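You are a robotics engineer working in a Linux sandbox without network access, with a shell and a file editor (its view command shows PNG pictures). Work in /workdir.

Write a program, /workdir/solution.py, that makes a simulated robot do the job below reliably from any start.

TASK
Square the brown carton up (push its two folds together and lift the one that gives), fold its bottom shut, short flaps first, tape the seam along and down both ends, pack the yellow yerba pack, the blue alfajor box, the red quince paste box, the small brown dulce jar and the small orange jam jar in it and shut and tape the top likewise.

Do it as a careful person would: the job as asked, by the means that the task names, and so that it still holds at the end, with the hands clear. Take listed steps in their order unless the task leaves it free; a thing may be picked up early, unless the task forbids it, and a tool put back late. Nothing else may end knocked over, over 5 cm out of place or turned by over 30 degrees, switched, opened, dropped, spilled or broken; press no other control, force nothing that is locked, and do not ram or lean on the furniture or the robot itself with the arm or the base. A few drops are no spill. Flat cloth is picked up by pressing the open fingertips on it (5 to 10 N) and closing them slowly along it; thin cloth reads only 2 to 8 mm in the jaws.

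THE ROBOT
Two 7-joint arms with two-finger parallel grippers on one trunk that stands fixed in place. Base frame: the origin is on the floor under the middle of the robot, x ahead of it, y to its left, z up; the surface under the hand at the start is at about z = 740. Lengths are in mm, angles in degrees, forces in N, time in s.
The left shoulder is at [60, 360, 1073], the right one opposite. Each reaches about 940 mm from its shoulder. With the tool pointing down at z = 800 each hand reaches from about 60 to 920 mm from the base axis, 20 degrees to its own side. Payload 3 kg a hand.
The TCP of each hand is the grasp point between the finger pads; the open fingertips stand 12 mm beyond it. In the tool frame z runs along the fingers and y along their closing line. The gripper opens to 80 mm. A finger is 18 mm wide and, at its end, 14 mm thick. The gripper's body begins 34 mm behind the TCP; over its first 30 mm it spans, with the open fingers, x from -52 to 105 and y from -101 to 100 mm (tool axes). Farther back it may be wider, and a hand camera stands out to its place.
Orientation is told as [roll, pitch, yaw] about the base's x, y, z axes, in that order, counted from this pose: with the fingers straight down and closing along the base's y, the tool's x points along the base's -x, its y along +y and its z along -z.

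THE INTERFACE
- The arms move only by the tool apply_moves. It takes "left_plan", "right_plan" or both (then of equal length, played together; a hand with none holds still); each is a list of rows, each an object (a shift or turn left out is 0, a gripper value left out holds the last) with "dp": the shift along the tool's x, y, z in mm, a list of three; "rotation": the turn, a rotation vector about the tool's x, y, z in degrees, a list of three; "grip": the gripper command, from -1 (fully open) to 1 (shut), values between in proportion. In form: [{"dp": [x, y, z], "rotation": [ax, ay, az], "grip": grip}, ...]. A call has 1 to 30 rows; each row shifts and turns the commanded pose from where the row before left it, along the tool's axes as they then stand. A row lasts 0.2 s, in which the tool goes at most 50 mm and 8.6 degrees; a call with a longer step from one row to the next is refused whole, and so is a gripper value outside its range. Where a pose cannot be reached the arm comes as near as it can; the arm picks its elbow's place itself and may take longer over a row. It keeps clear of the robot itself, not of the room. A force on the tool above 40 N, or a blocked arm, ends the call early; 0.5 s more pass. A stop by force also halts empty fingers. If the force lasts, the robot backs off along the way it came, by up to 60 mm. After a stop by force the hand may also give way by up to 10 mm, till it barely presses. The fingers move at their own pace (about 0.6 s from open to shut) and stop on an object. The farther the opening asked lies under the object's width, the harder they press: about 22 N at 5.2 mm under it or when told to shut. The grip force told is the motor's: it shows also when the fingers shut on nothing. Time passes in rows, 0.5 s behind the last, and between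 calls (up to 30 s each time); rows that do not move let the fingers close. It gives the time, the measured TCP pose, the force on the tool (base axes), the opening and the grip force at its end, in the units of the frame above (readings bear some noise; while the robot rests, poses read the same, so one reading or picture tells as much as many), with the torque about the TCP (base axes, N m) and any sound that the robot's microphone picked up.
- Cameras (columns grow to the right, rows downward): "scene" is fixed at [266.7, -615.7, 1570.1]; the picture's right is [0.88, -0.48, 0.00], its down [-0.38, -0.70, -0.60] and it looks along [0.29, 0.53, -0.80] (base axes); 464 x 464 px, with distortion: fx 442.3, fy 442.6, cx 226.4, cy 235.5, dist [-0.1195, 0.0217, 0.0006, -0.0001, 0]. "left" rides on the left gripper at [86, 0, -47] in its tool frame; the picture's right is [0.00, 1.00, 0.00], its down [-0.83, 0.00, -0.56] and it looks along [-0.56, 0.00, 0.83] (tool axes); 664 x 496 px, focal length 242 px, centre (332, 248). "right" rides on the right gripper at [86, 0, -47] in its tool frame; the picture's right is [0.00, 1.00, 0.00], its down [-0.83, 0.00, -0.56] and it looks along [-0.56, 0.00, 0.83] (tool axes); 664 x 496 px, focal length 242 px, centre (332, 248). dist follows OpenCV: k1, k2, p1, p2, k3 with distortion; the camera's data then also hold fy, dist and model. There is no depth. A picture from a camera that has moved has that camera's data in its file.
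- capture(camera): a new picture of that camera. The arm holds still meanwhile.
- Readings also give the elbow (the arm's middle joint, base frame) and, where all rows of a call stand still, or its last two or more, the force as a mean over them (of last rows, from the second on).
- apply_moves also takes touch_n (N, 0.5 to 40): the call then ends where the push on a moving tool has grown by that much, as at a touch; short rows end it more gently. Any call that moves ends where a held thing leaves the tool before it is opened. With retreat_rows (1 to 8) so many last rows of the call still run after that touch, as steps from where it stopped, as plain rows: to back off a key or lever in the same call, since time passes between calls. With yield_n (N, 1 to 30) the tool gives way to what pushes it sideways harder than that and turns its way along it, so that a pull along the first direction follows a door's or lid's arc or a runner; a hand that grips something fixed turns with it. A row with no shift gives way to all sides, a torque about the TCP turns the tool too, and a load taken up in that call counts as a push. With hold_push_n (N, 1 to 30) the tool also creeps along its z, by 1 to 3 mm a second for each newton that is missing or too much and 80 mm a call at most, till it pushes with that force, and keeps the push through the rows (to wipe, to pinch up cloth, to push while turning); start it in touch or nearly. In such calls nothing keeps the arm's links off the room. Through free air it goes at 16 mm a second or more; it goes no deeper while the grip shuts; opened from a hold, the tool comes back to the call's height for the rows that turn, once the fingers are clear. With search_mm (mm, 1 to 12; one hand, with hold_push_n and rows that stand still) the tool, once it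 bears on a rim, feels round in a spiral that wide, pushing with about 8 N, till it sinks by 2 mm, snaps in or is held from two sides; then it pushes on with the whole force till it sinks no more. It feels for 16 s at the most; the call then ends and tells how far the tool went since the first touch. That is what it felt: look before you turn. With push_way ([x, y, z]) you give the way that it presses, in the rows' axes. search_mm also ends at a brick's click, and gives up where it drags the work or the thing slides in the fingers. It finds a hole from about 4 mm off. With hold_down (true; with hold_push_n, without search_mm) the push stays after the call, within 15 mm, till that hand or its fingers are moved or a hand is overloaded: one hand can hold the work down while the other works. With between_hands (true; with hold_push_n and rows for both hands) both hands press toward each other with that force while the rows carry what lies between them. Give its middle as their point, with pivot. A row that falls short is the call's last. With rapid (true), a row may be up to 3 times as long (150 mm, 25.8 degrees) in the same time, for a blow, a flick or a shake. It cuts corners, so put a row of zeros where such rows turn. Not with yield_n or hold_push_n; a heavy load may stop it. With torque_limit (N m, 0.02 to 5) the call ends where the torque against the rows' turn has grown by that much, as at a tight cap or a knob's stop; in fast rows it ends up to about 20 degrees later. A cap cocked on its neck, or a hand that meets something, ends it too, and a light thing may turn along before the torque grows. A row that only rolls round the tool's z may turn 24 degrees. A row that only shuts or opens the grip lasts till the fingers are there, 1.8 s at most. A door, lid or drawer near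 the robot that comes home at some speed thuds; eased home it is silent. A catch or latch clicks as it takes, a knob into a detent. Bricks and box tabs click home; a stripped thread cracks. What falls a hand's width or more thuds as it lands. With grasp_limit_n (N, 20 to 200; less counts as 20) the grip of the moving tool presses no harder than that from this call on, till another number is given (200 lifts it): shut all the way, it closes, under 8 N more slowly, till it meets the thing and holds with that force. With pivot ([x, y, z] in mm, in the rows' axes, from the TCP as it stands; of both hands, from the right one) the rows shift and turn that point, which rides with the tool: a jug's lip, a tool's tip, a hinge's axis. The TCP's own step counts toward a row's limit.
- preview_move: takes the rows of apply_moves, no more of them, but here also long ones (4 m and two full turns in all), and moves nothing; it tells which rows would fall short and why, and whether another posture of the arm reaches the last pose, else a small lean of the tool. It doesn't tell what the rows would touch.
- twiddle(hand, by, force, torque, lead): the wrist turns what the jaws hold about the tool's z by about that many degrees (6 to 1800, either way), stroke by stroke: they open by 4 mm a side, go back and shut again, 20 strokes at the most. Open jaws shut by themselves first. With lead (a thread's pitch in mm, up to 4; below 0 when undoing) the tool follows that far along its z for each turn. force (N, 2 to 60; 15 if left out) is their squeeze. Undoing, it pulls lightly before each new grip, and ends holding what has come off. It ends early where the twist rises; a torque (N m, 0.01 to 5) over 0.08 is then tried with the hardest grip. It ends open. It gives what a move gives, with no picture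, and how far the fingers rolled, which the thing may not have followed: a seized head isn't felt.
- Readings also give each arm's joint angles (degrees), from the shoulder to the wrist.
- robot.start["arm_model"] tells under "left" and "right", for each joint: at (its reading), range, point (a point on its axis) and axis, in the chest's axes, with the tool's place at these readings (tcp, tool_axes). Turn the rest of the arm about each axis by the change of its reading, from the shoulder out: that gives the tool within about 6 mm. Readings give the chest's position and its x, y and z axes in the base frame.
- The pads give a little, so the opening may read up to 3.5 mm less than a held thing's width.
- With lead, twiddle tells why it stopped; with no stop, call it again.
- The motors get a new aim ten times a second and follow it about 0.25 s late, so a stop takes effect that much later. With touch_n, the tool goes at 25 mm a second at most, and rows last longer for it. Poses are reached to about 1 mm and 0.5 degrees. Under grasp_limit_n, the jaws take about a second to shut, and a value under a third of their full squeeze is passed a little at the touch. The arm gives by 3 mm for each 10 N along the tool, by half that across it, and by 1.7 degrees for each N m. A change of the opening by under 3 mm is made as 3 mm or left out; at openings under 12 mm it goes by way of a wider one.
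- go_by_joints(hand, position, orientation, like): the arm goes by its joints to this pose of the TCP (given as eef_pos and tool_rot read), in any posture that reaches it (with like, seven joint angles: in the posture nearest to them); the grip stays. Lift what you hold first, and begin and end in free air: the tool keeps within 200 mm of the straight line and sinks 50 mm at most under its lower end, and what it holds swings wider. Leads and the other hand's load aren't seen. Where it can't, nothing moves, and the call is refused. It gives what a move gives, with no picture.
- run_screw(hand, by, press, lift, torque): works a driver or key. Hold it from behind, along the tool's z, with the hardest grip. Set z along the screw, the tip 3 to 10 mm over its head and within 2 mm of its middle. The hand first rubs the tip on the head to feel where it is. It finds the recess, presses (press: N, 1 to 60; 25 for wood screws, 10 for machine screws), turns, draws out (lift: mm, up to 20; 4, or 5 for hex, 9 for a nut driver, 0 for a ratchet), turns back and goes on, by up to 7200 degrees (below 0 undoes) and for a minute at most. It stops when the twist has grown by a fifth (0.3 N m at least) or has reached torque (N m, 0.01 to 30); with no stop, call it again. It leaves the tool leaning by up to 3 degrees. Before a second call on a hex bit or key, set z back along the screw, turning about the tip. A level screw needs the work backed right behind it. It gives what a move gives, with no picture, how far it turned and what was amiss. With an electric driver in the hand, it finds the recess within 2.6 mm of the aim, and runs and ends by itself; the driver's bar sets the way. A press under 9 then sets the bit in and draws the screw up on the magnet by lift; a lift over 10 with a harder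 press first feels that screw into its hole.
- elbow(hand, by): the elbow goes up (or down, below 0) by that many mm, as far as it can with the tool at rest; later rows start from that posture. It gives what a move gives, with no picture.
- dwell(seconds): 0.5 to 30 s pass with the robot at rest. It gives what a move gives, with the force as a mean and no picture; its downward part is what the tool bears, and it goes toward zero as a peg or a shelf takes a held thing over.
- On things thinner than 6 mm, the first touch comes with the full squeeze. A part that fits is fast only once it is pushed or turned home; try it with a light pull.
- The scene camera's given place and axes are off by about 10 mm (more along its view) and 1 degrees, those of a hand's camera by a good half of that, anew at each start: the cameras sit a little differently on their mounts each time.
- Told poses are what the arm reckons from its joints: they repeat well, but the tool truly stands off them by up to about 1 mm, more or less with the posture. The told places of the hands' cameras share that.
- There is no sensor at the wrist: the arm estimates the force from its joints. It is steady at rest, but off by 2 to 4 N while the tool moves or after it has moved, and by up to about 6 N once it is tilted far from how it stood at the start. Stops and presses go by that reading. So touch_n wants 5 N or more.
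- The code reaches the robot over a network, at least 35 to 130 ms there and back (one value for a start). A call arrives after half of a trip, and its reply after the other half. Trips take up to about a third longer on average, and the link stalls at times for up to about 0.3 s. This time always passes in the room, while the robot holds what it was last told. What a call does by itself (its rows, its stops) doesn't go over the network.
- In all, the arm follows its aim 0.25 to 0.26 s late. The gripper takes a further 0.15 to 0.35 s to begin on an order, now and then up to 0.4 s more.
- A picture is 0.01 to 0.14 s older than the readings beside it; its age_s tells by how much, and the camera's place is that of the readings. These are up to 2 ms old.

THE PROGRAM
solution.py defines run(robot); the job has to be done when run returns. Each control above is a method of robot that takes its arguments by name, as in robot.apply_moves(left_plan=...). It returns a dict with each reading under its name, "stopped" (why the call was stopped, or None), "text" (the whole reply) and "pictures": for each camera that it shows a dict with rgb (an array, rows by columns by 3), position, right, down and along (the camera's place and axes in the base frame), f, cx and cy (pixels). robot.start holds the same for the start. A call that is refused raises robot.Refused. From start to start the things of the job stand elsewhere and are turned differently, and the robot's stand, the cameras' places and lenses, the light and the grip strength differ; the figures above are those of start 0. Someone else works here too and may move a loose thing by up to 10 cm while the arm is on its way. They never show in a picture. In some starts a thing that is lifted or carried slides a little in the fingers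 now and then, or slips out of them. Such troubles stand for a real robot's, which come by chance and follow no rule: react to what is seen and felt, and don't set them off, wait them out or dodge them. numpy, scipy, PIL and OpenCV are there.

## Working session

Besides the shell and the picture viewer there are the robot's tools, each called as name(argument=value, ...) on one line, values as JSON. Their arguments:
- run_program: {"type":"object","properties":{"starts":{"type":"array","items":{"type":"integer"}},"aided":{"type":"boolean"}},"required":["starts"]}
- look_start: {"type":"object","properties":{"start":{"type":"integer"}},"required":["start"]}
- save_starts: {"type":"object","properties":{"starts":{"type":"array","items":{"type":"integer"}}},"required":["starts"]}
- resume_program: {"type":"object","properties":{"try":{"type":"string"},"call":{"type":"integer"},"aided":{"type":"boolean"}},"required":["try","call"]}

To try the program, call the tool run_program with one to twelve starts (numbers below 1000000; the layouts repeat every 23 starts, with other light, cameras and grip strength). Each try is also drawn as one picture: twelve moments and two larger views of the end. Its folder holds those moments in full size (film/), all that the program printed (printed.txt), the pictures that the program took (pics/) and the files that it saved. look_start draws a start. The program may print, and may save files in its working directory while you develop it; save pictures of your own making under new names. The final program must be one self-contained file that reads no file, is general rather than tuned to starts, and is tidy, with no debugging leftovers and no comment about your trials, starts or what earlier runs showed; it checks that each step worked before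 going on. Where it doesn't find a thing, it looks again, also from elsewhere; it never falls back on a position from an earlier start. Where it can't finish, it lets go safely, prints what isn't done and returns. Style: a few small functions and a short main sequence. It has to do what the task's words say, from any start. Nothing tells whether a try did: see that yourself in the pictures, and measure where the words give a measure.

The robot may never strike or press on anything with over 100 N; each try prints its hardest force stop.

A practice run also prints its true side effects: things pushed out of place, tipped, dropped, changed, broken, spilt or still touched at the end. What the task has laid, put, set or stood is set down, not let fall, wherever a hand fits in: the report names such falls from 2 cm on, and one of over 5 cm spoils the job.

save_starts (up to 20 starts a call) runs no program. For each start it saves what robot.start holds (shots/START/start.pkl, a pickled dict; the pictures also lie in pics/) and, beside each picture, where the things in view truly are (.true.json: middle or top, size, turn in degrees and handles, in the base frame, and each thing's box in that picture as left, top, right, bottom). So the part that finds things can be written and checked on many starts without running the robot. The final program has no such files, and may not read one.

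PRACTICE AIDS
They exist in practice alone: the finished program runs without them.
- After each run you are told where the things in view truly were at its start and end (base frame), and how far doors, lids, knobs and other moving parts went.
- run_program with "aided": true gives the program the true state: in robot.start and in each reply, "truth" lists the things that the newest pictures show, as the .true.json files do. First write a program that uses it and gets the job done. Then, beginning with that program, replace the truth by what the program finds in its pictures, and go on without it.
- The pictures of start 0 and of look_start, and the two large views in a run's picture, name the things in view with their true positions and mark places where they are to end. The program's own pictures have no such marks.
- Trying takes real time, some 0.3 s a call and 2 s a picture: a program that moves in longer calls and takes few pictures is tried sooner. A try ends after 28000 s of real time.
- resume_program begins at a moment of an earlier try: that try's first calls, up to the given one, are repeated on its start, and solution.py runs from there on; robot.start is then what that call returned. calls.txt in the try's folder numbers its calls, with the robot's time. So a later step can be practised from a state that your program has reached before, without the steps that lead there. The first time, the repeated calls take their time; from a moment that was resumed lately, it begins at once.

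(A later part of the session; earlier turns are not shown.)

View /workdir/runs/103_start2016/film.png

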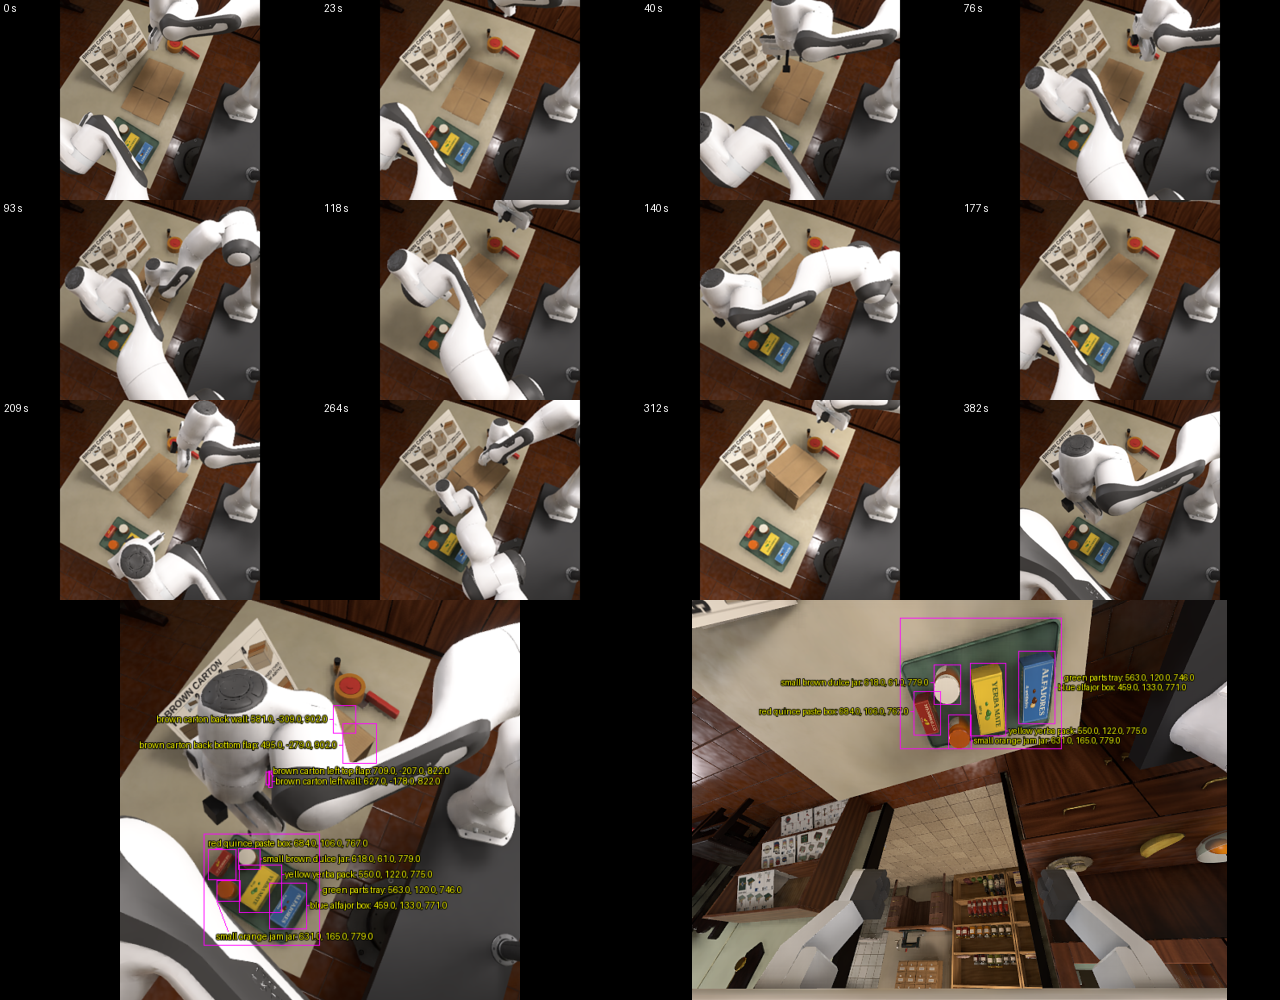

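View /workdir/runs/103_start2020/film.png

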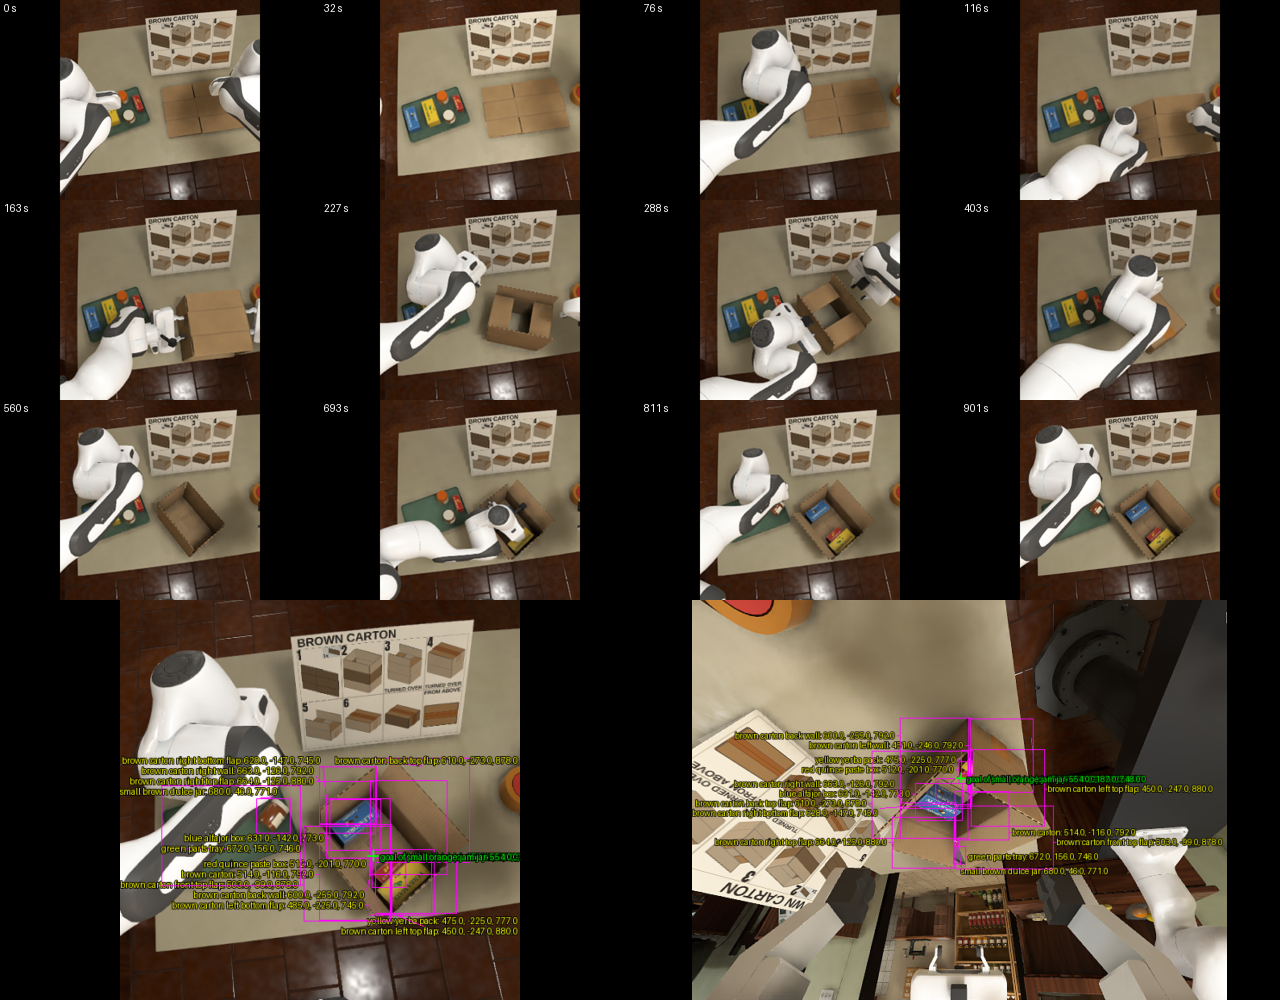

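View /workdir/runs/103_start2028/film.png

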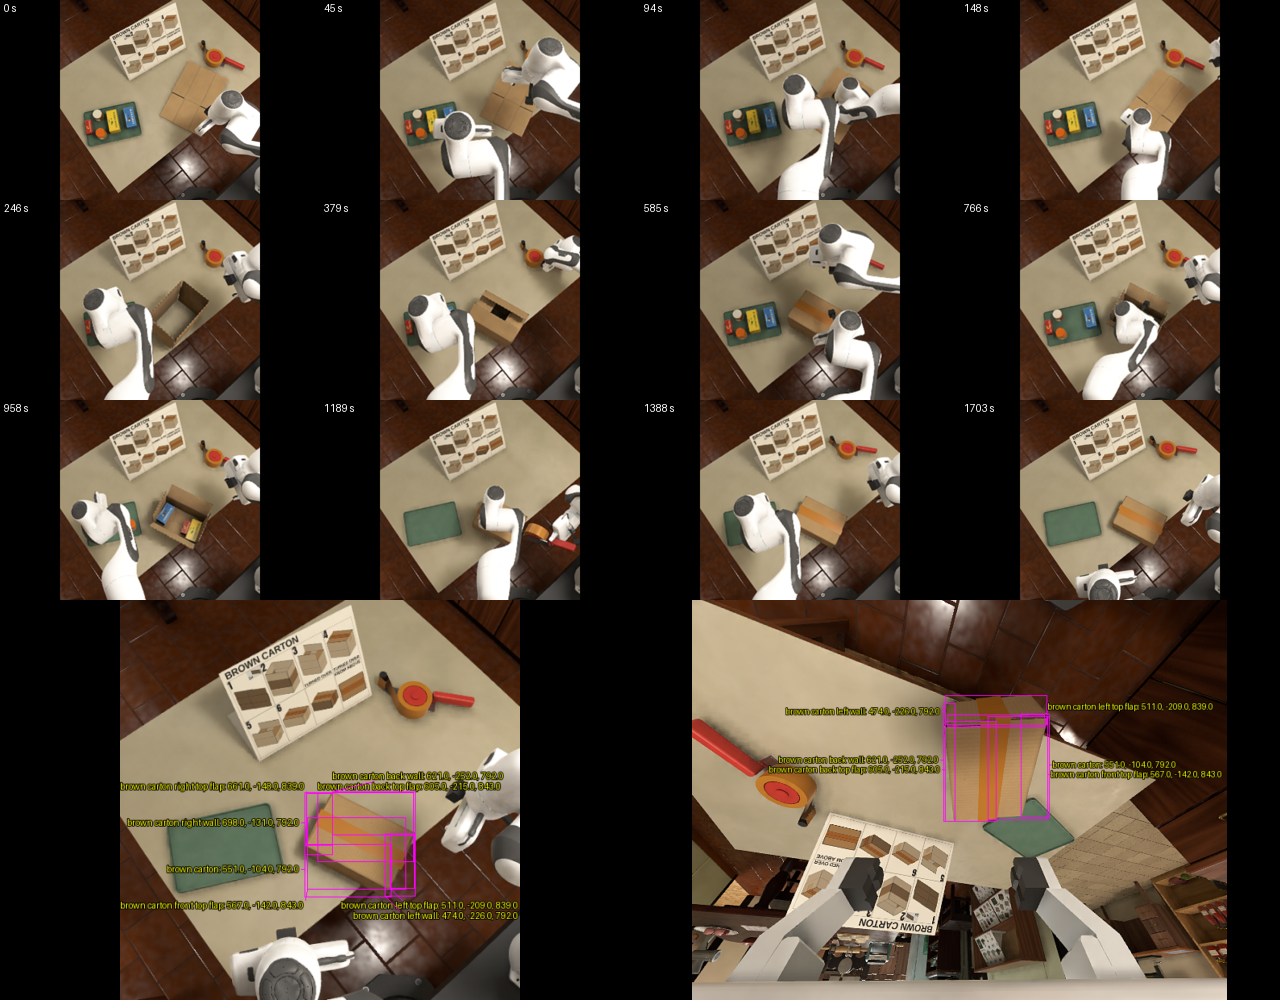

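```bash
cd /workdir/dev/src; cat c_things.py e_plans.py
```

```text
# ---------------------------------------------------------------- the things, as convex parts above the table

# the colour that is looked for, length, width and height, in the order of packing
GOODS = {'yerba pack': ('yellow', 115, 55, 60), 'alfajor box': ('blue', 110, 52, 52), 'quince box': ('red', 75, 32, 45),
         'dulce jar': ('white', 51, 51, 68), 'jam jar': ('orange', 51, 51, 68)}
TRAY_FLOOR = 5
BOTTOM_UP, UPRIGHT = 181, 101       # the height of the walls' upper edge


def tube_parts(angle):
    """The carton on a long wall, opened by the angle; y points to the fold that stays down, x to the top flaps."""
    def walls(half, inset):
        rise = shift(0, -160 * cos(angle), 160 * sin(angle))
        frames = ((shift(0, 120, 3.5) @ rx(180), 240), (shift(0, -120, 3.5) @ rx(180 - angle), 160),
                  (rise @ shift(0, -120, 3.5), 240), (rise @ shift(0, 120, 3.5) @ rx(-angle), 160))
        return np.vstack([apply(frame, box((-half, half), (inset, length - inset), (0, 3.5)))
                          for frame, length in frames])
    return [walls(130.5, 3), walls(50.5, 0)]


def standing(height):
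    """The standing carton, x along it, by how far its upper flaps are folded in: left, right, far and near."""
    def ring(long, short, zs):
        return np.vstack([box((-long, long), (-83.3, 83.3), zs), box((-123, 123), (-short, short), zs)])

    def parts(*angles):
        hinges = ((0, 81.75, 117.5, 0.5), (180, 81.75, 117.5, 0.5), (-90, 122, 77, -3), (90, 122, 77, -3))
        return [np.vstack([ring(119.5, 80, (height - UPRIGHT, height)), ring(113, 76, [0])])] + [
            apply(rz(yaw) @ shift(0, out, height + up) @ rx(angle), box((-half, half), (-1.75, 1.75), (0, 81)))
            for (yaw, out, half, up), angle in zip(hinges, angles)]
    return parts


class Thing:
    """Something on the table: its colour, the parts that have it, the boxes to keep clear of, and where it was seen."""

    def __init__(self, name, colour, model, boxes=None, shape=(), turn=90):
        self.name, self.colour, self.model, self.fixed, self.shape, self.turn = name, colour, model, boxes, shape, turn
        self.pose, self.on_table = None, False
        self.home = None                            # from where it was taken, until it is put back
        self.left_at = None                         # where the hand was when the thing last left it

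    def boxes(self):
        corners = np.vstack(self.model(*self.shape))
        local = self.fixed or [(np.eye(4), *zip(corners.min(0), corners.max(0)))]
        return [(self.pose @ frame, *spans) for frame, *spans in local]

    def middle(self):
        return np.mean([apply(frame, box(*spans)) for frame, *spans in self.boxes()], (0, 1))


def good(name):
    colour, length, width, height = GOODS[name]
    top, half = TRAY_FLOOR + height, np.array([[-length, length], [-width, width]]) / 2
    if length > width:
        shown, boxes = box(*half - [-0.7, 0.7], (TRAY_FLOOR + 1, top - 1)), [(np.eye(4), *half, (0, top))]
    else:
        shown = drum(0, 0, width / 2 - 1, (top - (4 if colour == 'white' else 28), top - 2.5))
        boxes = [(rz(yaw), half[0], 0.42 * half[1], (0, top)) for yaw in range(0, 180, 45)]
    return Thing(name, colour, lambda: [shown], boxes, turn=90 * (length > width))


def tape_gun(overturned=False):
    """Its handle and its roll's hub are red. When it lies overturned, its steel plate hides most of the hub."""
    frame, handle = np.eye(4), box((-152, -23.8), (-27, -7), (16, 44))
    parts = [drum(36.3, 9.3, 38, (53.4, 53.9)), handle]
    if overturned:
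        frame, hub = shift(0, 0, 56) @ ry(-3.7) @ rx(180), drum(36.3, 9.3, 38, (4, 4.5))
        parts = [apply(frame, handle), apply(frame, hub[hub[:, 1] > 25])]
    boxes = [(frame, (-153, -20), (-30, -4), (0, 45)), (frame, (-19, 89), (-45, 63), (0, 58)),
             (frame, (80, 153), (-63, 10), (0, 58))]
    return Thing('tape gun', 'red', lambda: parts, boxes, turn=180)


def inventory():
    tray = [np.vstack([drum(x, y, 15, (0, 12)) for x in (-85, 85) for y in (-135, 135)])]
    return [Thing('carton', 'card', tube_parts, shape=(2,), turn=50),
            Thing('leaflet', 'white', lambda: [apply(ry(36), box((0, 2), (-210, 210), (0, 328)))],
                  [(ry(36), (0, 60), (-210, 210), (0, 328))], turn=20),
            tape_gun(), *map(good, GOODS), Thing('tray', 'green', lambda: tray)]


# ---------------------------------------------------------------- strokes, mostly in the carton's frame

def skin(parts):
    """Balls without size all over convex parts."""
    points = [a + (b - a) * f for corners in parts for a in corners[::2] for b in corners[1::2]
              for f in np.linspace(0, 1, 9)]
    return np.insert(np.unique(np.round(np.array(points) / 10) * 10, axis=0), 3, 0, 1)


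def drag_strokes(start, end):
    """The open right fingertips press on the flat carton and draw it along."""
    way = [blend(start, end, f) @ shift(0, -80, 22) @ DOWN for f in np.linspace(0, 1, 5)]
    return [(25, {'right': [raised(way[0], 90), raised(way[0], 12)]}), (2, {'right': way[:1]}),
            (10, {'right': way[1:]}), (40, {'right': [raised(way[-1], 90)]})]


def slid(angle):
    """How far the lower wall is pushed along while the carton opens by this angle."""
    return 60 * (1 - cos(min(angle, 90)))


def stop_pose(angle, gap=0, up=0):
    """The edges of both left fingertips against the fold that stays on the table."""
    lean = max(3, angle - 58)
    return shift(0, 120 - slid(angle) + gap, 1.9 + 22 * sin(lean) + up) @ rx(-lean) @ rz(-90) @ DOWN @ shift(9, 0, -12)


def straddle(angle, gap=0, up=0):
    """The outer finger of the open right hand behind the fold that rises, the inner one over the wall next to it."""
    press = np.interp(angle, (45, 75, 90, 110, 150), (0.5, 3, 5, 4, -1))
    height = 160 * sin(max(angle, 2)) + 3.5 - press + up
    return shift(0, -120 - slid(angle) - 160 * cos(angle) - gap, height) @ rx(8) @ DOWN @ shift(0, 40, -12)


def squaring_strokes(start):
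    """Both folds are pushed together and one is lifted; then the right hand takes it past square, so that it stays."""
    def both(*stations): return {'left': [stop_pose(*s) for s in stations], 'right': [straddle(*s) for s in stations]}
    push = [(0, -1), (2, -7), (6, -8), (15, -5), (30, -3), (45, -1.5), (60, 0), (75, 0), (85, 0), (93, 0)]
    return at(shift(0, slid(start)), [
        (25, both((start, 12, 100), (start, 12, 14))), (5, both((start, 12), *(s for s in push if s[0] >= start))),
        (20, {'left': [stop_pose(93, 25, 25), stop_pose(80, 70, 130), stop_pose(70, 150, 230)]}),
        (6, {'right': [straddle(a) for a in (100, 110, 122)]}), (2.5, {'right': [straddle(a) for a in (127, 132)]}),
        (8, {'right': [straddle(a, 0, 2.5) for a in (120, 110, 100, 90)] + [straddle(80, 0, 8), straddle(75, 10, 12)]}),
        (40, {'right': [straddle(75, 10, 110)]})])


def turning_strokes(start, end, size, contact, roll, turn):
    """The fingertips of both hands clamp a box of this size, carry it while turning it about y, and set it down."""
    def tip(angle, gap):
        lean = 14 * cos(angle)
        wall = shift(0, size[1] / 2 + gap + 9 * abs(sin(lean)))
        return wall @ ry(angle) @ rx(lean - 90) @ rz(90) @ DOWN @ shift(0, 0, -12)

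    def clamp(*stations):
        frames = [blend(start, end, f) @ shift(*apply(shift(0, 0, z) @ ry(turn * f), (0, 0, contact)))
                  for f, z, _ in stations]
        return pair(frames, [tip(roll + turn * f, gap) for f, _, gap in stations])

    first, top, last = size[2] / 2, np.hypot(size[0], size[2]) / 2 + 15, size[0 if turn == 90 else 2] / 2
    near, away, press = clamp((0, first, 22)), clamp((1, last - 1, 22)), -4.5
    return [(40, {hand: [raised(near[hand][0], 130), *near[hand]] for hand in HANDS}), (8, clamp((0, first, 6))),
            (3, clamp((0, first, press))), (15, clamp((0, top, press))),
            (20, clamp(*((f, top, press) for f in np.linspace(0, 1, 13)), (1, last + 8, press))),
            (3, clamp((1, last - 1, press))), (6, away), (40, {hand: [raised(away[hand][0], 130)] for hand in HANDS})]


def standing_up_strokes(tube, angle, end):
    start = tube @ shift(0, -115 * cos(angle) / sin(angle))
    return turning_strokes(start, end @ rz(-90), (260, 247, 167), 32, -45, 90)


def flipping_strokes():
    return turning_strokes(np.eye(4), np.eye(4), (247, 167, 184), 25, -180, 180)


def shifting_strokes(start, end, diagonal=1, camera=0):
    """The open fingers of both hands close in on two opposite corners, and slide the shut carton along."""
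    def cage(*stations):
        return {hand: [blend(start, end, f) @ rz(yaw) @ corner @ place(gap - 31, 0, up, camera + yaw) @ DOWN
                       for f, gap, up in stations] for hand, yaw in zip(HANDS, (0, 180))}

    corner = place(123.5 * diagonal, 83.5, BOTTOM_UP - 10, 90 - 45 * diagonal)
    return [(25, cage((0, 25, 100), (0, 25, 0))), (6, cage((0, 1.5, 0))),
            (12, cage(*((f, 1.5, 0) for f in np.linspace(0, 1, 9)))), (20, cage((1, 25, 0), (1, 25, 100)))]


def sliding_strokes(start, end, height, hand, side, camera):
    """A hand pinches the standing long flap on one side and slides the carton along."""
    pinch = shift(0, 81.75 * side, height + 62) @ rz(camera) @ DOWN
    way = [blend(start, end, f) @ pinch for f in np.linspace(0, 1, 9)]
    return [(20, {hand: [raised(way[0], 70), way[0]]}), (15, {hand: way[1:]}), (30, {hand: [raised(way[-1], 70)]})]


def on_flap(half, hinge, r, angle, across=0):
    """A point on the outside of the flap that is hinged at y = half and folded in by the angle."""
    return shift(across, half, hinge) @ rx(angle) @ shift(0, 2, r) @ rx(-angle)


def end_push(r, angle, lean, height, across, yaw, pitch):
    """The inner finger of the open hand on the short flap at the end to which y points."""
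    tip = on_flap(121.5, height - 2, r, angle, across) @ rx(-lean)
    return tip @ shift(0, 50) @ rz(yaw) @ ry(pitch) @ DOWN @ shift(0, 0, -11)


def bridge(angle):
    """The outer finger of the open hand on a short top flap, the other one reaching over the middle."""
    tip = on_flap(121.5, UPRIGHT - 2, 70 + max(angle, 0) / 30, angle, -50)
    return tip @ shift(0, -41 - angle / 15) @ ry(6) @ DOWN @ shift(8, 0, -11)


def side_push(r, angle, height, lean):
    """Both fingertips on the left long flap."""
    edge = np.interp(angle, (30, 90), (9, -7))
    return on_flap(81.75, height + 2, r, angle) @ rx(-lean) @ rz(-90) @ DOWN @ shift(edge, 0, -11)


def bottom_ends_strokes():
    """The short bottom flaps go far in, so that they stay down by themselves."""
    stations = ((60, -30, 30), (55, 0, 30), (55, 30, 30), (48, 50, 30), (48, 70, 30), (48, 90, 30), (45, 120, 30),
                (42, 130, 25), (38, 140, 20), (35, 150, 15))
    way = [end_push(*station, BOTTOM_UP, -10, 180, 0) for station in stations]
    return [(25, pair(rz(-90), [raised(way[0], 110), way[0]])), (6, pair(rz(-90), way[1:])),
            (1, pair(rz(-90), [shift(0, 2.5) @ way[-1]])),
            (10, pair(rz(-90), way[-2:4:-1] + [shift(0, 30, 110) @ way[3]]))]


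def bottom_sides_strokes():
    """Both long bottom flaps are folded down on the short ones; they spring back halfway."""
    way = [side_push(r, a, BOTTOM_UP, 30) for r, a in ((60, -30), (55, 0), (55, 30), (52, 60), (48, 80), (48, 91))]
    return [(25, pair(np.eye(4), [raised(way[0], 90), way[0]])), (7, pair(np.eye(4), way[1:])),
            (12, pair(np.eye(4), way[-2:1:-1] + [shift(0, 50, 90) @ way[2]]))]


def spreading_strokes():
    """Fingertips inside the long top flaps bend them outwards."""
    def inside(angle):
        tip = shift(0, 81.75, UPRIGHT + 2) @ rx(-angle) @ shift(0, -2, 58)
        return tip @ rx(angle - 18) @ rz(-90) @ DOWN @ shift(-9, 0, -12)

    return [(20, pair(np.eye(4), [shift(0, 80, 90) @ inside(-12), raised(inside(-12), 50), inside(-12)])),
            (7, pair(np.eye(4), [inside(a) for a in np.linspace(0, 68, 6)])),
            (15, pair(np.eye(4), [inside(34), inside(5), raised(inside(5), 90)]))]


def top_ends_strokes():
    """The left hand folds the far short flap and comes down on the near one, which the right hand folds and leaves."""
    stations = ((-18, -18, 66, -20), (0, 0, 66, -20), (20, 20, 64, -16), (40, 40, 60, -10), (40, 70, 52, -3),
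                (40, 97, 45, 4), (65, 97, 45, 4), (88, 97, 45, 4))
    plan = {'left': [rz(-90) @ bridge(far) for far, *_ in stations],
            'right': [rz(90) @ end_push(r, near, lean, UPRIGHT, -5, 0, -10) for _, near, r, lean in stations]}
    return [(20, {hand: [raised(poses[0], 70), poses[0]] for hand, poses in plan.items()}), (7, part(plan, 1)),
            (10, {'right': [shift(*d) @ plan['right'][-1] for d in ((-10, -5, 30), (-20, -55, 75), (-20, -150, 115))]})]


def top_sides_strokes():
    """The right long flap takes the short ones over from the left hand, which then folds the other long flap.

    The fingertips rub down the flaps as they push, which keeps the carton from sliding away.
    """
    def pushes(lean, *stations):
        return [side_push(r, angle, UPRIGHT, lean) for r, angle in stations]

    def back(lean):
        return pushes(lean, (48, 70), (48, 50), (48, 30)) + [shift(0, 60, 100) @ side_push(58, 20, UPRIGHT, lean)]

    fold = (72, -50), (75, -30), (72, -10), (66, 10), (61, 30), (58, 45), (54, 70), (48, 89)
    right, left, held = [rz(180) @ pose for pose in pushes(42, *fold)], pushes(25, *fold), rz(-90) @ bridge(88)
    return [(25, {'right': [shift(0, -20, 90) @ right[0], right[0]]}), (8, {'right': right[1:6]}),
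            (12, {'left': [shift(0, 10, 50) @ held, shift(0, 80, 130) @ held, raised(left[0], 90)]}),
            (8, {'right': right[6:]}), (8, {'left': left}),
            (12, {'left': back(25), 'right': [rz(180) @ pose for pose in back(42)]})]


# the hand leans so that the handle lies against its camera; else the roll's weight would turn the gun in the fingers
GUN_GRASP = shift(-38, -17, 29) @ ry(-19) @ DOWN
GUN_BALLS = np.array([(-138, -17, 29, 20), (-100, -17, 29, 20), (35, 9, 29, 60), (95, -20, 29, 42),
                      (135, -42, 29, 36)], float)


def righting_strokes(start, end, camera, swing):
    """The overturned gun is pinched at its handle's end and lifted till it hangs, turned round, and laid on its plate.

    On the way down the hand leans and runs ahead, so that the gun's nose is dragged and never pushed.
    """
    stations = (180, 330), (180, 291), (120, 284), (55, 266), (-20, 226), (-80, 170), (-120, 103), (-140, 29)
    down = [end @ shift(x, -17, z) @ ry((29 - z) / 10) @ rz(camera + 180) @ DOWN for x, z in stations]
    up = [start @ shift(-130, 17, z) @ rz(camera) @ DOWN for z in (80, 21, 330)]
    view = start @ shift(-45, 17, 170) @ rz(camera) @ DOWN
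    turn = (heading(end) + 180 - heading(start)) % 360 - 360 * (swing < 0)
    halfway = shift(*(down[0] - up[2])[:3, 3] / 2) @ up[2] @ rz(-turn / 2)
    return [(40, {'right': [view, *up]}), (15, {'right': [halfway, down[0]]}), (8, {'right': down})]


def taping_strokes(height, press=0, longer=0):
    """The gun's roller goes up the far end, along the seam and down the near end, where the blade cuts the tape.

    On the ends the aim goes ever deeper, because the handle gives way in the fingers. The open left fingertips
    hold both long flaps down: first ahead of the gun and then, having let it by, behind it.
    """
    def gun(*stations):
        return {'right': [shift(x, 0, height + 3.75 + z) @ ry(90 - tilt) @ from_roller for x, z, tilt in stations]}

    def hold(*stations):
        return {'left': [shift(x, y, height + z) @ DOWN for x, y, z in stations]}

    from_roller = rx(90) @ shift(-141.5 - longer, 50.5, -29) @ GUN_GRASP
    return [*at(shift(-90, -150, 30), [(25, gun((150, 40, 0)))]),
            (25, hold((-80, 0, 100), (-80, 0, 70))), (8, hold((-80, 0, 7.75))),
            (20, gun((150, 40, 0), (150, -42, 0))), (6, gun((126 - press, -42, 0), (118 - press, -6, 0))),
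            (5, gun((118, 5, 0), (117, 21, 0), (108, 21, 0))), (1.5, gun((108, 2, 0))),
            (8, hold((-80, 0, 7.75))), (8, gun((102, 9.5, 0), (40, 9.5, 0))),
            (20, hold((-80, 0, 55), (-80, 0, 100), (-60, 190, 110))), (10, gun((-90, 8.5, 30), (-112, 5, 55))),
            (25, hold((60, 190, 110), (60, 50, 60), (60, 0, 35))), (8, hold((60, 0, 7.75))),
            (5, gun((-124, 5, 62), (-140, 3, 65), (-138, -8, 65))),
            (6, gun((press - 122, -12, 65), (press - 114, -40, 65))), (4, gun((press - 113, -42, 45))),
            (10, gun((-165, -40, 42), (-175, 30, 42))), (20, hold((60, 0, 35), (40, 60, 100)))]


# where each good is let down (x, tilt); how it may be held (y, pitch, side); from where to where the shut fingers then
# shove it (x, z, tilt), and how far they open to press it against the end
BOX_HOLDS = ((-8, 12, -1), (-8, 12, 1), (0, 25, -1), (0, 25, 1))
PACKING = {'yerba pack': ((-38, -22), BOX_HOLDS, ((0, 46, 0), (-12, 46, -8)), 80),
           'alfajor box': ((24, 10), ((-16, 8, -1), *BOX_HOLDS), ((-24, 51, -10), (14, 56, 0)), 64),
           'quince box': ((-24, -10), BOX_HOLDS, ((10, 41, 0), (-12, 41, 0)), 0),
           'dulce jar': ((12, 0), ((15, 18, -1), (-15, 6, 1)), (), 0),
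           'jam jar': ((12, 0), ((-44, -8, -1), (-44, -16, -1)), (), 0)}
GRIP_DEPTH = 5


def slot(x, z, tilt, y, pitch, side):
    """The left hand in the carton, closing along it; its camera is to the side, and the tilt swings the tips to x."""
    return shift(x, y * side, z) @ ry(-tilt) @ rz(-90 * side) @ ry(pitch) @ DOWN


def packing_strokes(name, hold):
    """A good goes into the carton and down to its floor; the hand leaves it, and rises to where it can look in."""
    (x, tilt), (_, _, width, height) = PACKING[name][0], GOODS[name]
    z = 3.5 + (height - GRIP_DEPTH) * cos(tilt) + width / 2 * abs(sin(tilt))
    entry = [(0, 120, 0)] if tilt else [(0, 145, 0), (x, 125, 0)]   # the hand's body is between the short flaps by then
    return [(20, {'left': [slot(*station, *hold) for station in [(0, 290, 0), *entry, (x, z + 14, tilt)]]}),
            (3, {'left': [slot(x, z - 4, tilt, *hold)]}),
            (15, {'left': [slot(x, z, tilt, *hold) @ shift(0, 0, -25), slot(x / 2, height + 40, 0, *hold)]}),
            (30, {'left': [slot(0, 120, 0, *hold), slot(0, 270, 0, 0, 18, hold[2])]})]


def shoving_strokes(name, hold):
    """The strokes of each push. The alfajor box may creep sideways on an inner flap's edge, so it gets two."""
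    (behind, against), side = PACKING[name][2], hold[2]
    first, *others = [(2, 17, side), (-16, 8, side)][::-side] if name == 'alfajor box' else [hold]
    way = [slot(*station, *first) for station in ((behind[0], GOODS[name][3] + 30, behind[2]), behind, against)]
    return [[(10, {'left': way[:2]}), (5, {'left': way[2:]})],
            *([(8, {'left': [slot(*against, *lane)]})] for lane in others)]
```

```bash
cd /workdir/dev; cp -r src bak103; cat b.sh; cat src/x_dev.py; cat rp.py; cat mk2.sh
```

```text
#!/bin/bash
# b.sh [run step [last]] : dev build, optionally resuming
cd /workdir/dev/src; cat a_base.py b_cam.py c_things.py d_scene.py e_plans.py f_steps.py x_dev.py > /workdir/solution.py
if [ -n "$1" ] && [ "$1" != "-" ]; then f=$(ls -d /workdir/runs/$1*)/state$2.pkl; echo "RESUME = '$(base64 -w0 $f)'" >> /workdir/solution.py; python3 -c "import pickle;print('$(basename $(dirname $f))','call',pickle.load(open('$f','rb'))['n'])"; fi
if [ -n "$3" ]; then echo "LAST = $3" >> /workdir/solution.py; fi
python3 -c "compile(open('/workdir/solution.py').read(),'s','exec')"


import json, pickle, base64, time, traceback
np.set_printoptions(suppress=True, precision=1, linewidth=200)
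TRUE = {'carton': 'brown carton', 'leaflet': 'carton leaflet', 'tape gun': 'red tape gun', 'tray': 'green parts tray', 'yerba pack': 'yellow yerba pack', 'alfajor box': 'blue alfajor box',
        'quince box': 'red quince paste box', 'dulce jar': 'small brown dulce jar', 'jam jar': 'small orange jam jar'}
LOG = open('log.txt', 'w')
def log(*a): print(*a, file=LOG, flush=True)
class Spy:
    def __init__(self, robot, n):
        self.r, self.start, self.Refused, self.n, self.T, self.seen, self.pics = robot, robot.start, robot.Refused, n, {}, {}, {}
        self.note(robot.start); self.fmax = 0
    def note(self, rep):
        self.last = rep; self.grip = rep.get('right_grip_force', getattr(self, 'grip', 0))
        for t in rep.get('truth', []): self.T[t['name']] = t; self.seen[t['name']] = self.n
    def __getattr__(self, name):
        def call(**k):
            self.n += 1
            try: rep = getattr(self.r, name)(**k)
            except self.Refused as e: log('REFUSED', self.n, name, str(e)[:200], {a: np.round(b).tolist() for a, b in k.items() if a in ('position', 'like')}); raise
            self.note(rep)
            if name == 'capture': self.pics[self.n] = dict(self.T)
            else:
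                f = [np.round(rep[h + '_wrist_force']).astype(int).tolist() for h in HANDS]; self.fmax = max(self.fmax, *norm(np.array(f)))
                heard = [l for l in rep['text'].splitlines() if l.startswith('heard')]
                log(' ', self.n, name[:5], *[str(np.round(rep[h + '_joint angles']).astype(int).tolist()).replace(' ', '') for h in HANDS if h + '_plan' in k and name == 'apply_moves'], ''.join(h[0] for h in HANDS if h + '_plan' in k) or k.get('hand', ''), *[str(x).replace(' ', '') for x in f], rep['left_opening'], rep['right_opening'], (rep['stopped'] or '')[:150], *heard)
            return rep
        return call
def flaps(T):
    return ' '.join(n.split()[3][0].upper() + n.split()[2][0] + f"{t['now']:.0f}" for n, t in sorted(T.items(), key=lambda i: i[0].split()[::-1]) if n.startswith('brown carton') and n.endswith('flap') and 'now' in t) + \
        ''.join(f" w{t['now']:.0f}" for n, t in T.items() if n == 'brown carton left wall' and 'now' in t)
_spot, _find = Scene.spot, Scene.recognise
Scene.qs = []
def spot(self, thing, views, anywhere):
    RECORDS.append(dict(dump(self, 0), name=thing.name, anywhere=anywhere, truth=dict(self.rig.robot.T), seen=dict(self.rig.robot.seen), views=[v.tag for v in views]))
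    r = _spot(self, thing, views, anywhere); self.qs.append(round(float(r[2]), 2)); return r
RECORDS, _look = [], Scene.look
def look(self, hand):
    v = _look(self, hand); v.tag = (len(self.rig.robot.pics), hand, cv2.imencode('.png', v.robot)[1].tobytes()); return v
Scene.look = look
def find(self, thing, views):
    self.qs = []; spy = self.rig.robot
    try: return _find(self, thing, views)
    finally:
        t = spy.T.get(TRUE[thing.name]); err = ''
        if t and thing.pose is not None:
            d = apply(inv(thing.pose), t['centre'])[:2]; a = wrap(t['yaw'] - heading(thing.pose), 180)
            if thing.name == 'carton':
                if thing.model is tube_parts: a = wrap(a + 90, 180)
                else:
                    w = [apply(inv(thing.pose), spy.T[n]['centre'])[:2] for n in ('brown carton', 'brown carton back wall', 'brown carton left wall', 'brown carton right wall') if spy.n - spy.seen.get(n, -9) < 2]
                    d = np.mean([p - np.sign(p) * ([0, 81.75] if abs(p[1]) > abs(p[0]) else [121.75, 0]) for p in w], 0) if w else d
            err = f"err {d} {0 if 'jar' in thing.name else a:.1f}" + (f" age{spy.n - spy.seen[t['name']]}" if spy.n - spy.seen[t['name']] > 1 else '')
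        log('F', spy.n, thing.name, None if thing.pose is None else np.round([*thing.pose[:2, 3], heading(thing.pose)]), np.round(thing.shape) if len(thing.shape) else '', self.qs, err, flaps(spy.T) if thing.name == 'carton' else '')
Scene.spot, Scene.recognise = spot, find
_cs = Scene.choose_site
def cs(self, *a):
    s = _cs(self, *a); log('SITE', np.round([*s[:2, 3], heading(s)])); return s
Scene.choose_site = cs
_move = Rig.move
def _loud_move(self, plan, *a, **k):
    try: return _move(self, plan, *a, **k)
    except Trouble: log('TROUBLE', [l[:260] for l in self.reply['text'].splitlines() if 'short' in l or 'stop' in l][:2], self.q['left'].round(), self.q['right'].round(), [np.round(self.gaps(h, self.q[h][None], [])).ravel().tolist() for h in HANDS]); raise
Rig.move = _loud_move
def dump(scene, k):
    return dict(k=k, n=scene.rig.robot.n, edge=scene.edge, cams={h: (c.mount, c.gain) for h, c in scene.cameras.items()}, things={n: (t.pose if t.on_table or n == 'carton' else None, t.shape) for n, t in scene.things.items()},
                last={n: t.pose for n, t in scene.things.items()}, height=None if scene.carton.model is tube_parts else scene.carton.model(0, 0, 0, 0)[0][:, 2].max(), aim=scene.rig.aim)
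def restore(scene, S):
    scene.edge, scene.top = S['edge'], TABLE; scene.rig.aim = S['aim']
    for h, c in scene.cameras.items(): c.mount, c.gain = S['cams'][h]
    for n, t in scene.things.items(): t.pose, t.shape = S['things'][n]; t.on_table = t.pose is not None
    if S['height']: scene.carton.model = standing(int(S['height']))
def logged(f):
    def g(*a):
        r = f(*a); log('V', f.__name__, np.round(np.array(r, float), 2).tolist()); return r
    return g
tape_shares, seen_inside, edge_contrast = logged(tape_shares), logged(seen_inside), logged(edge_contrast)
def in_hand(rig):
    if not IN_HAND: return
    spy = rig.robot; spy.capture(camera='right'); t = spy.T['red tape gun']; G = inv(rig.pose['right'] @ inv(GUN_GRASP))
    log('G', spy.n, apply(G, t['centre']) - [0, 0, 29], apply(G, t['handles'][0]) - [-93, -17, 29], 'grip', spy.grip)
_follow = Rig.follow
def follow(self, strokes):
    heard = _follow(self, strokes)
    if len(self.load['right']) and any('right' in plan for _, plan in strokes): in_hand(self)
    return heard
Rig.follow = follow
_reach = Scene.reach
def reach(self, *a):
    self.qs = []; _reach(self, *a); log('R', self.qs)
Scene.reach = reach
RESUME, LAST, IN_HAND = None, 99, True
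def run(robot):
    S = RESUME and pickle.loads(base64.b64decode(RESUME))
    spy = Spy(robot, S['n'] if S else 0); scene = Scene(Rig(spy)); t0 = time.time()
    if S: restore(scene, S)
    def loud(step):
        def f(*a):
            try: step(*a)
            except Trouble as e: log('RETRY', spy.n, e); raise
        return f
    try:
        for k, (name, step, *details) in enumerate(STEPS):
            if S and k < S['k']: continue
            if k > LAST: break
            pickle.dump(dump(scene, k), open(f'state{k}.pkl', 'wb')); log('STEP', k, name, spy.n); spy.fmax = 0
            require(succeeds(scene, name, loud(step), *details), 'gave up')
            log('DONE', k, f'fmax {spy.fmax:.0f}')
        print('all done', spy.n, round(time.time() - t0))
    except Exception as e:
        log('FAILED', '' if isinstance(e, Trouble) else traceback.format_exc()[-900:]); print('failed at', name, spy.n, repr(e)[:200])
        for c in ('left', 'right', 'scene'): spy.capture(camera=c)
    open('npics.txt', 'w').write(str(len(spy.pics)))
    pickle.dump(RECORDS, open('records.pkl', 'wb'))
_ts = taping_strokes
def taping_strokes(height, press=0, longer=0):
    if longer or press: log('L', press, round(longer, 1))
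    return _ts(height, press, longer)
_take = take
def take(scene, thing):
    h = _take(scene, thing); log('H', thing.name, h, scene.rig.opening['left']); return h
import sys,json,glob,time,pickle,numpy as np,cv2,os
SRC='/workdir/dev/src/'
for f in ('a_base','b_cam','c_things','d_scene','e_plans','f_steps'): exec(compile(open(SRC+f+'.py').read(),f,'exec'))
np.set_printoptions(suppress=True,precision=1,linewidth=200)
from cam import load
TRUE = {'carton': 'brown carton', 'leaflet': 'carton leaflet', 'tape gun': 'red tape gun', 'tray': 'green parts tray', 'yerba pack': 'yellow yerba pack', 'alfajor box': 'blue alfajor box',
        'quince box': 'red quince paste box', 'dulce jar': 'small brown dulce jar', 'jam jar': 'small orange jam jar'}
def records(run, name=None):
    d=glob.glob(f'/workdir/runs/{run}')[0]; pics=[f for f in sorted(glob.glob(d+'/pics/*.png'),key=lambda f:int(os.path.basename(f).split('_')[0]))]; pics=pics[-int(open(d+'/npics.txt').read()):] if os.path.exists(d+'/npics.txt') else pics[3:]
    for r in pickle.load(open(d+'/records.pkl','rb')):
        if name is None or r['name'] in name: r['pics'],r['run']=pics,run; yield r
def setup(r):
    sc=Scene(None); sc.edge=r['edge']
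    for h,c in sc.cameras.items(): c.mount,c.gain=r['cams'][h]
    for n,t in sc.things.items(): t.pose,t.shape=r['things'][n]; t.on_table=t.pose is not None; t.pose=r.get('last',{}).get(n,t.pose)
    if r['height']: sc.carton.model=standing(int(r['height']))
    V=[]
    for k,h,m in r['views']:
        f=r['pics'][k-1]; assert h in f,(f,h); v=View(sc.cameras[h],load(f)); v.robot=v.hidden=cv2.imdecode(np.frombuffer(m,np.uint8),0); v.file=f; V.append(v)
    return sc,V
def true_pose(r,near):
    T,n=r['truth'],r['n']; fresh=lambda k:k in T and n-r['seen'][k]<=2
    if r['name']=='carton' and r['height']:
        W={k:np.array(T[x]['centre'][:2]) for k,x in (('f','brown carton'),('b','brown carton back wall'),('l','brown carton left wall'),('r','brown carton right wall')) if fresh(x)}
        L={k:apply(inv(near),[*p,0])[:2] for k,p in W.items()}; N={k:np.sign(p)*([0,81.75] if k in 'fb' else [121.75,0]) for k,p in L.items()}
        if len(W)<3: return None
        x=least_squares(lambda x:np.concatenate([apply(place(x[0],x[1],0,x[2]),[*N[k],0])[:2]-L[k] for k in W]),[0,0,0.]).x
        return near@place(x[0],x[1],0,x[2])
    t=T.get(TRUE[r['name']])
    if t is None: return None
    yaw=heading(near) if 'jar' in r['name'] else heading(near)+wrap(t['yaw']+90*(r['name']=='carton')-heading(near),180)
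    return place(*t['centre'][:2],TABLE,yaw)
def error(r,pose):
    P=true_pose(r,pose)
    return None if P is None else np.array([*(inv(pose)@P)[:2,3],heading(inv(pose)@P)])
def overlay(v,colour,parts,zoom=2,size=520):
    im=cv2.resize(v.rgb,None,fx=zoom,fy=zoom,interpolation=cv2.INTER_CUBIC); i,j,share,n,e=outline(v,v.likeness(colour),parts,4); C=np.vstack(parts); uv=v.project(C[i]+(C[j]-C[i])*share); d=e-dot(uv,n)
    for p,dd in zip(uv,d): cv2.circle(im,(zoom*(p+.5)).astype(int).tolist(),1,(255,0,0) if np.isnan(dd) else (0,255,0) if abs(dd)<1 else (255,255,0) if dd>0 else (0,255,255),-1)
    a=v.project(C); c=(zoom*(a.min(0)+a.max(0))/2).astype(int); im=np.pad(im,((size,size),(size,size),(0,0))); c=np.clip(c,0,[zoom*664,zoom*496])
    return im[c[1]+size//2:c[1]+size//2+size,c[0]+size//2:c[0]+size//2+size]
def sheet(T,cols,out='a.png'):
    T=T+[T[0]*0]*(-len(T)%cols); cv2.imwrite('/workdir/dev/'+out,np.vstack([np.hstack(T[k:k+cols]) for k in range(0,len(T),cols)])[:,:,::-1])
#!/bin/bash
cd /workdir/dev; printf '%s\n' "$@" | xargs -P2 -I{} sh -c 'python3 mock.py {} 2>&1 | tr "\n" " " | sed "s/The carton is packed and taped./OK/" | sed -E "s/ [0-9]+s  / /g" | sed -E "s,\([0-9]+ -[0-9]+ -?[0-9]+\) g[0-9]+ m\[[12][0-9]\,[123][0-9]\],,g" | cut -c1-420; echo' | grep --line-buffered .
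```

```bash
cd /workdir/dev; ./b.sh - ; echo "IN_HAND = False" >> /workdir/solution.py; cd ../runs; for r in 102_start2004 102_start2008 102_start2010 103_start2017 103_start2018 103_start2019 103_start2020 103_start2028; do echo "== $r"; python3 - $r <<'E'
import sys
L=[l.split() for l in open(sys.argv[1]+'/calls.txt')]
T=[float(l[1]) for l in L]
D=[i for i,l in enumerate(L) if l[3]=='dwell']
for i in D[:2]:
    print(L[i][0],' '.join(f"{L[j][3][0]}{T[j]-T[j-1]:.1f}" for j in range(i-14,i+1)))
E
done
```

```text
== 102_start2004
628 a1.0 a2.4 a3.8 a6.6 a1.4 a3.4 a1.4 a3.6 a2.4 a3.9 a3.2 a2.0 a5.9 a3.7 d1.6
== 102_start2008
543 a1.7 g1.6 g1.4 g1.5 g1.5 g1.3 g1.4 g1.4 g1.4 a0.8 c0.0 a3.9 a1.7 a1.6 d1.5
== 102_start2010
488 c0.1 a2.2 g1.3 g1.3 g1.2 g1.4 g1.4 g1.3 g1.4 a0.8 c0.0 a3.8 a1.6 a1.7 d1.5
== 103_start2017
270 a2.7 a0.8 a2.4 a4.5 a6.7 a1.6 a3.4 a1.4 a3.6 a2.1 a3.8 a3.2 a2.0 a5.4 d1.6
== 103_start2018
615 g1.8 g1.7 g1.5 a0.8 c0.1 c0.1 a1.8 g1.7 g1.4 a0.8 c0.1 a6.1 a1.7 a1.7 d1.6
== 103_start2019
492 a1.6 g1.6 g1.5 g1.7 g1.6 g1.5 g1.5 g1.6 g1.5 a0.7 c0.1 a3.8 a2.2 a1.1 d1.6
522 c0.0 c0.1 a1.8 g1.5 g1.7 g1.4 g1.5 g1.6 g1.4 a1.0 c0.0 a3.8 a2.2 a1.2 d1.6
== 103_start2020
502 a2.0 g1.5 g1.4 g1.4 g1.5 g1.5 g1.5 g1.5 a0.8 c0.0 a3.9 a1.7 a2.2 g1.4 d1.5
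536 g1.5 a0.7 c0.1 a1.3 g1.3 g1.2 a0.8 c0.1 a0.9 g1.5 g1.6 a0.8 c0.0 a1.9 d1.6
== 103_start2028
251 g1.3 g1.2 g1.9 a0.8 c0.1 c0.1 a1.9 g1.7 g1.6 a0.8 c0.0 a6.1 a1.9 a1.4 d1.6
723 a2.3 a1.0 a2.4 a3.8 a6.5 a1.4 a3.4 a1.4 a3.8 a2.3 a3.8 a3.2 a2.0 a5.4 d1.5
```

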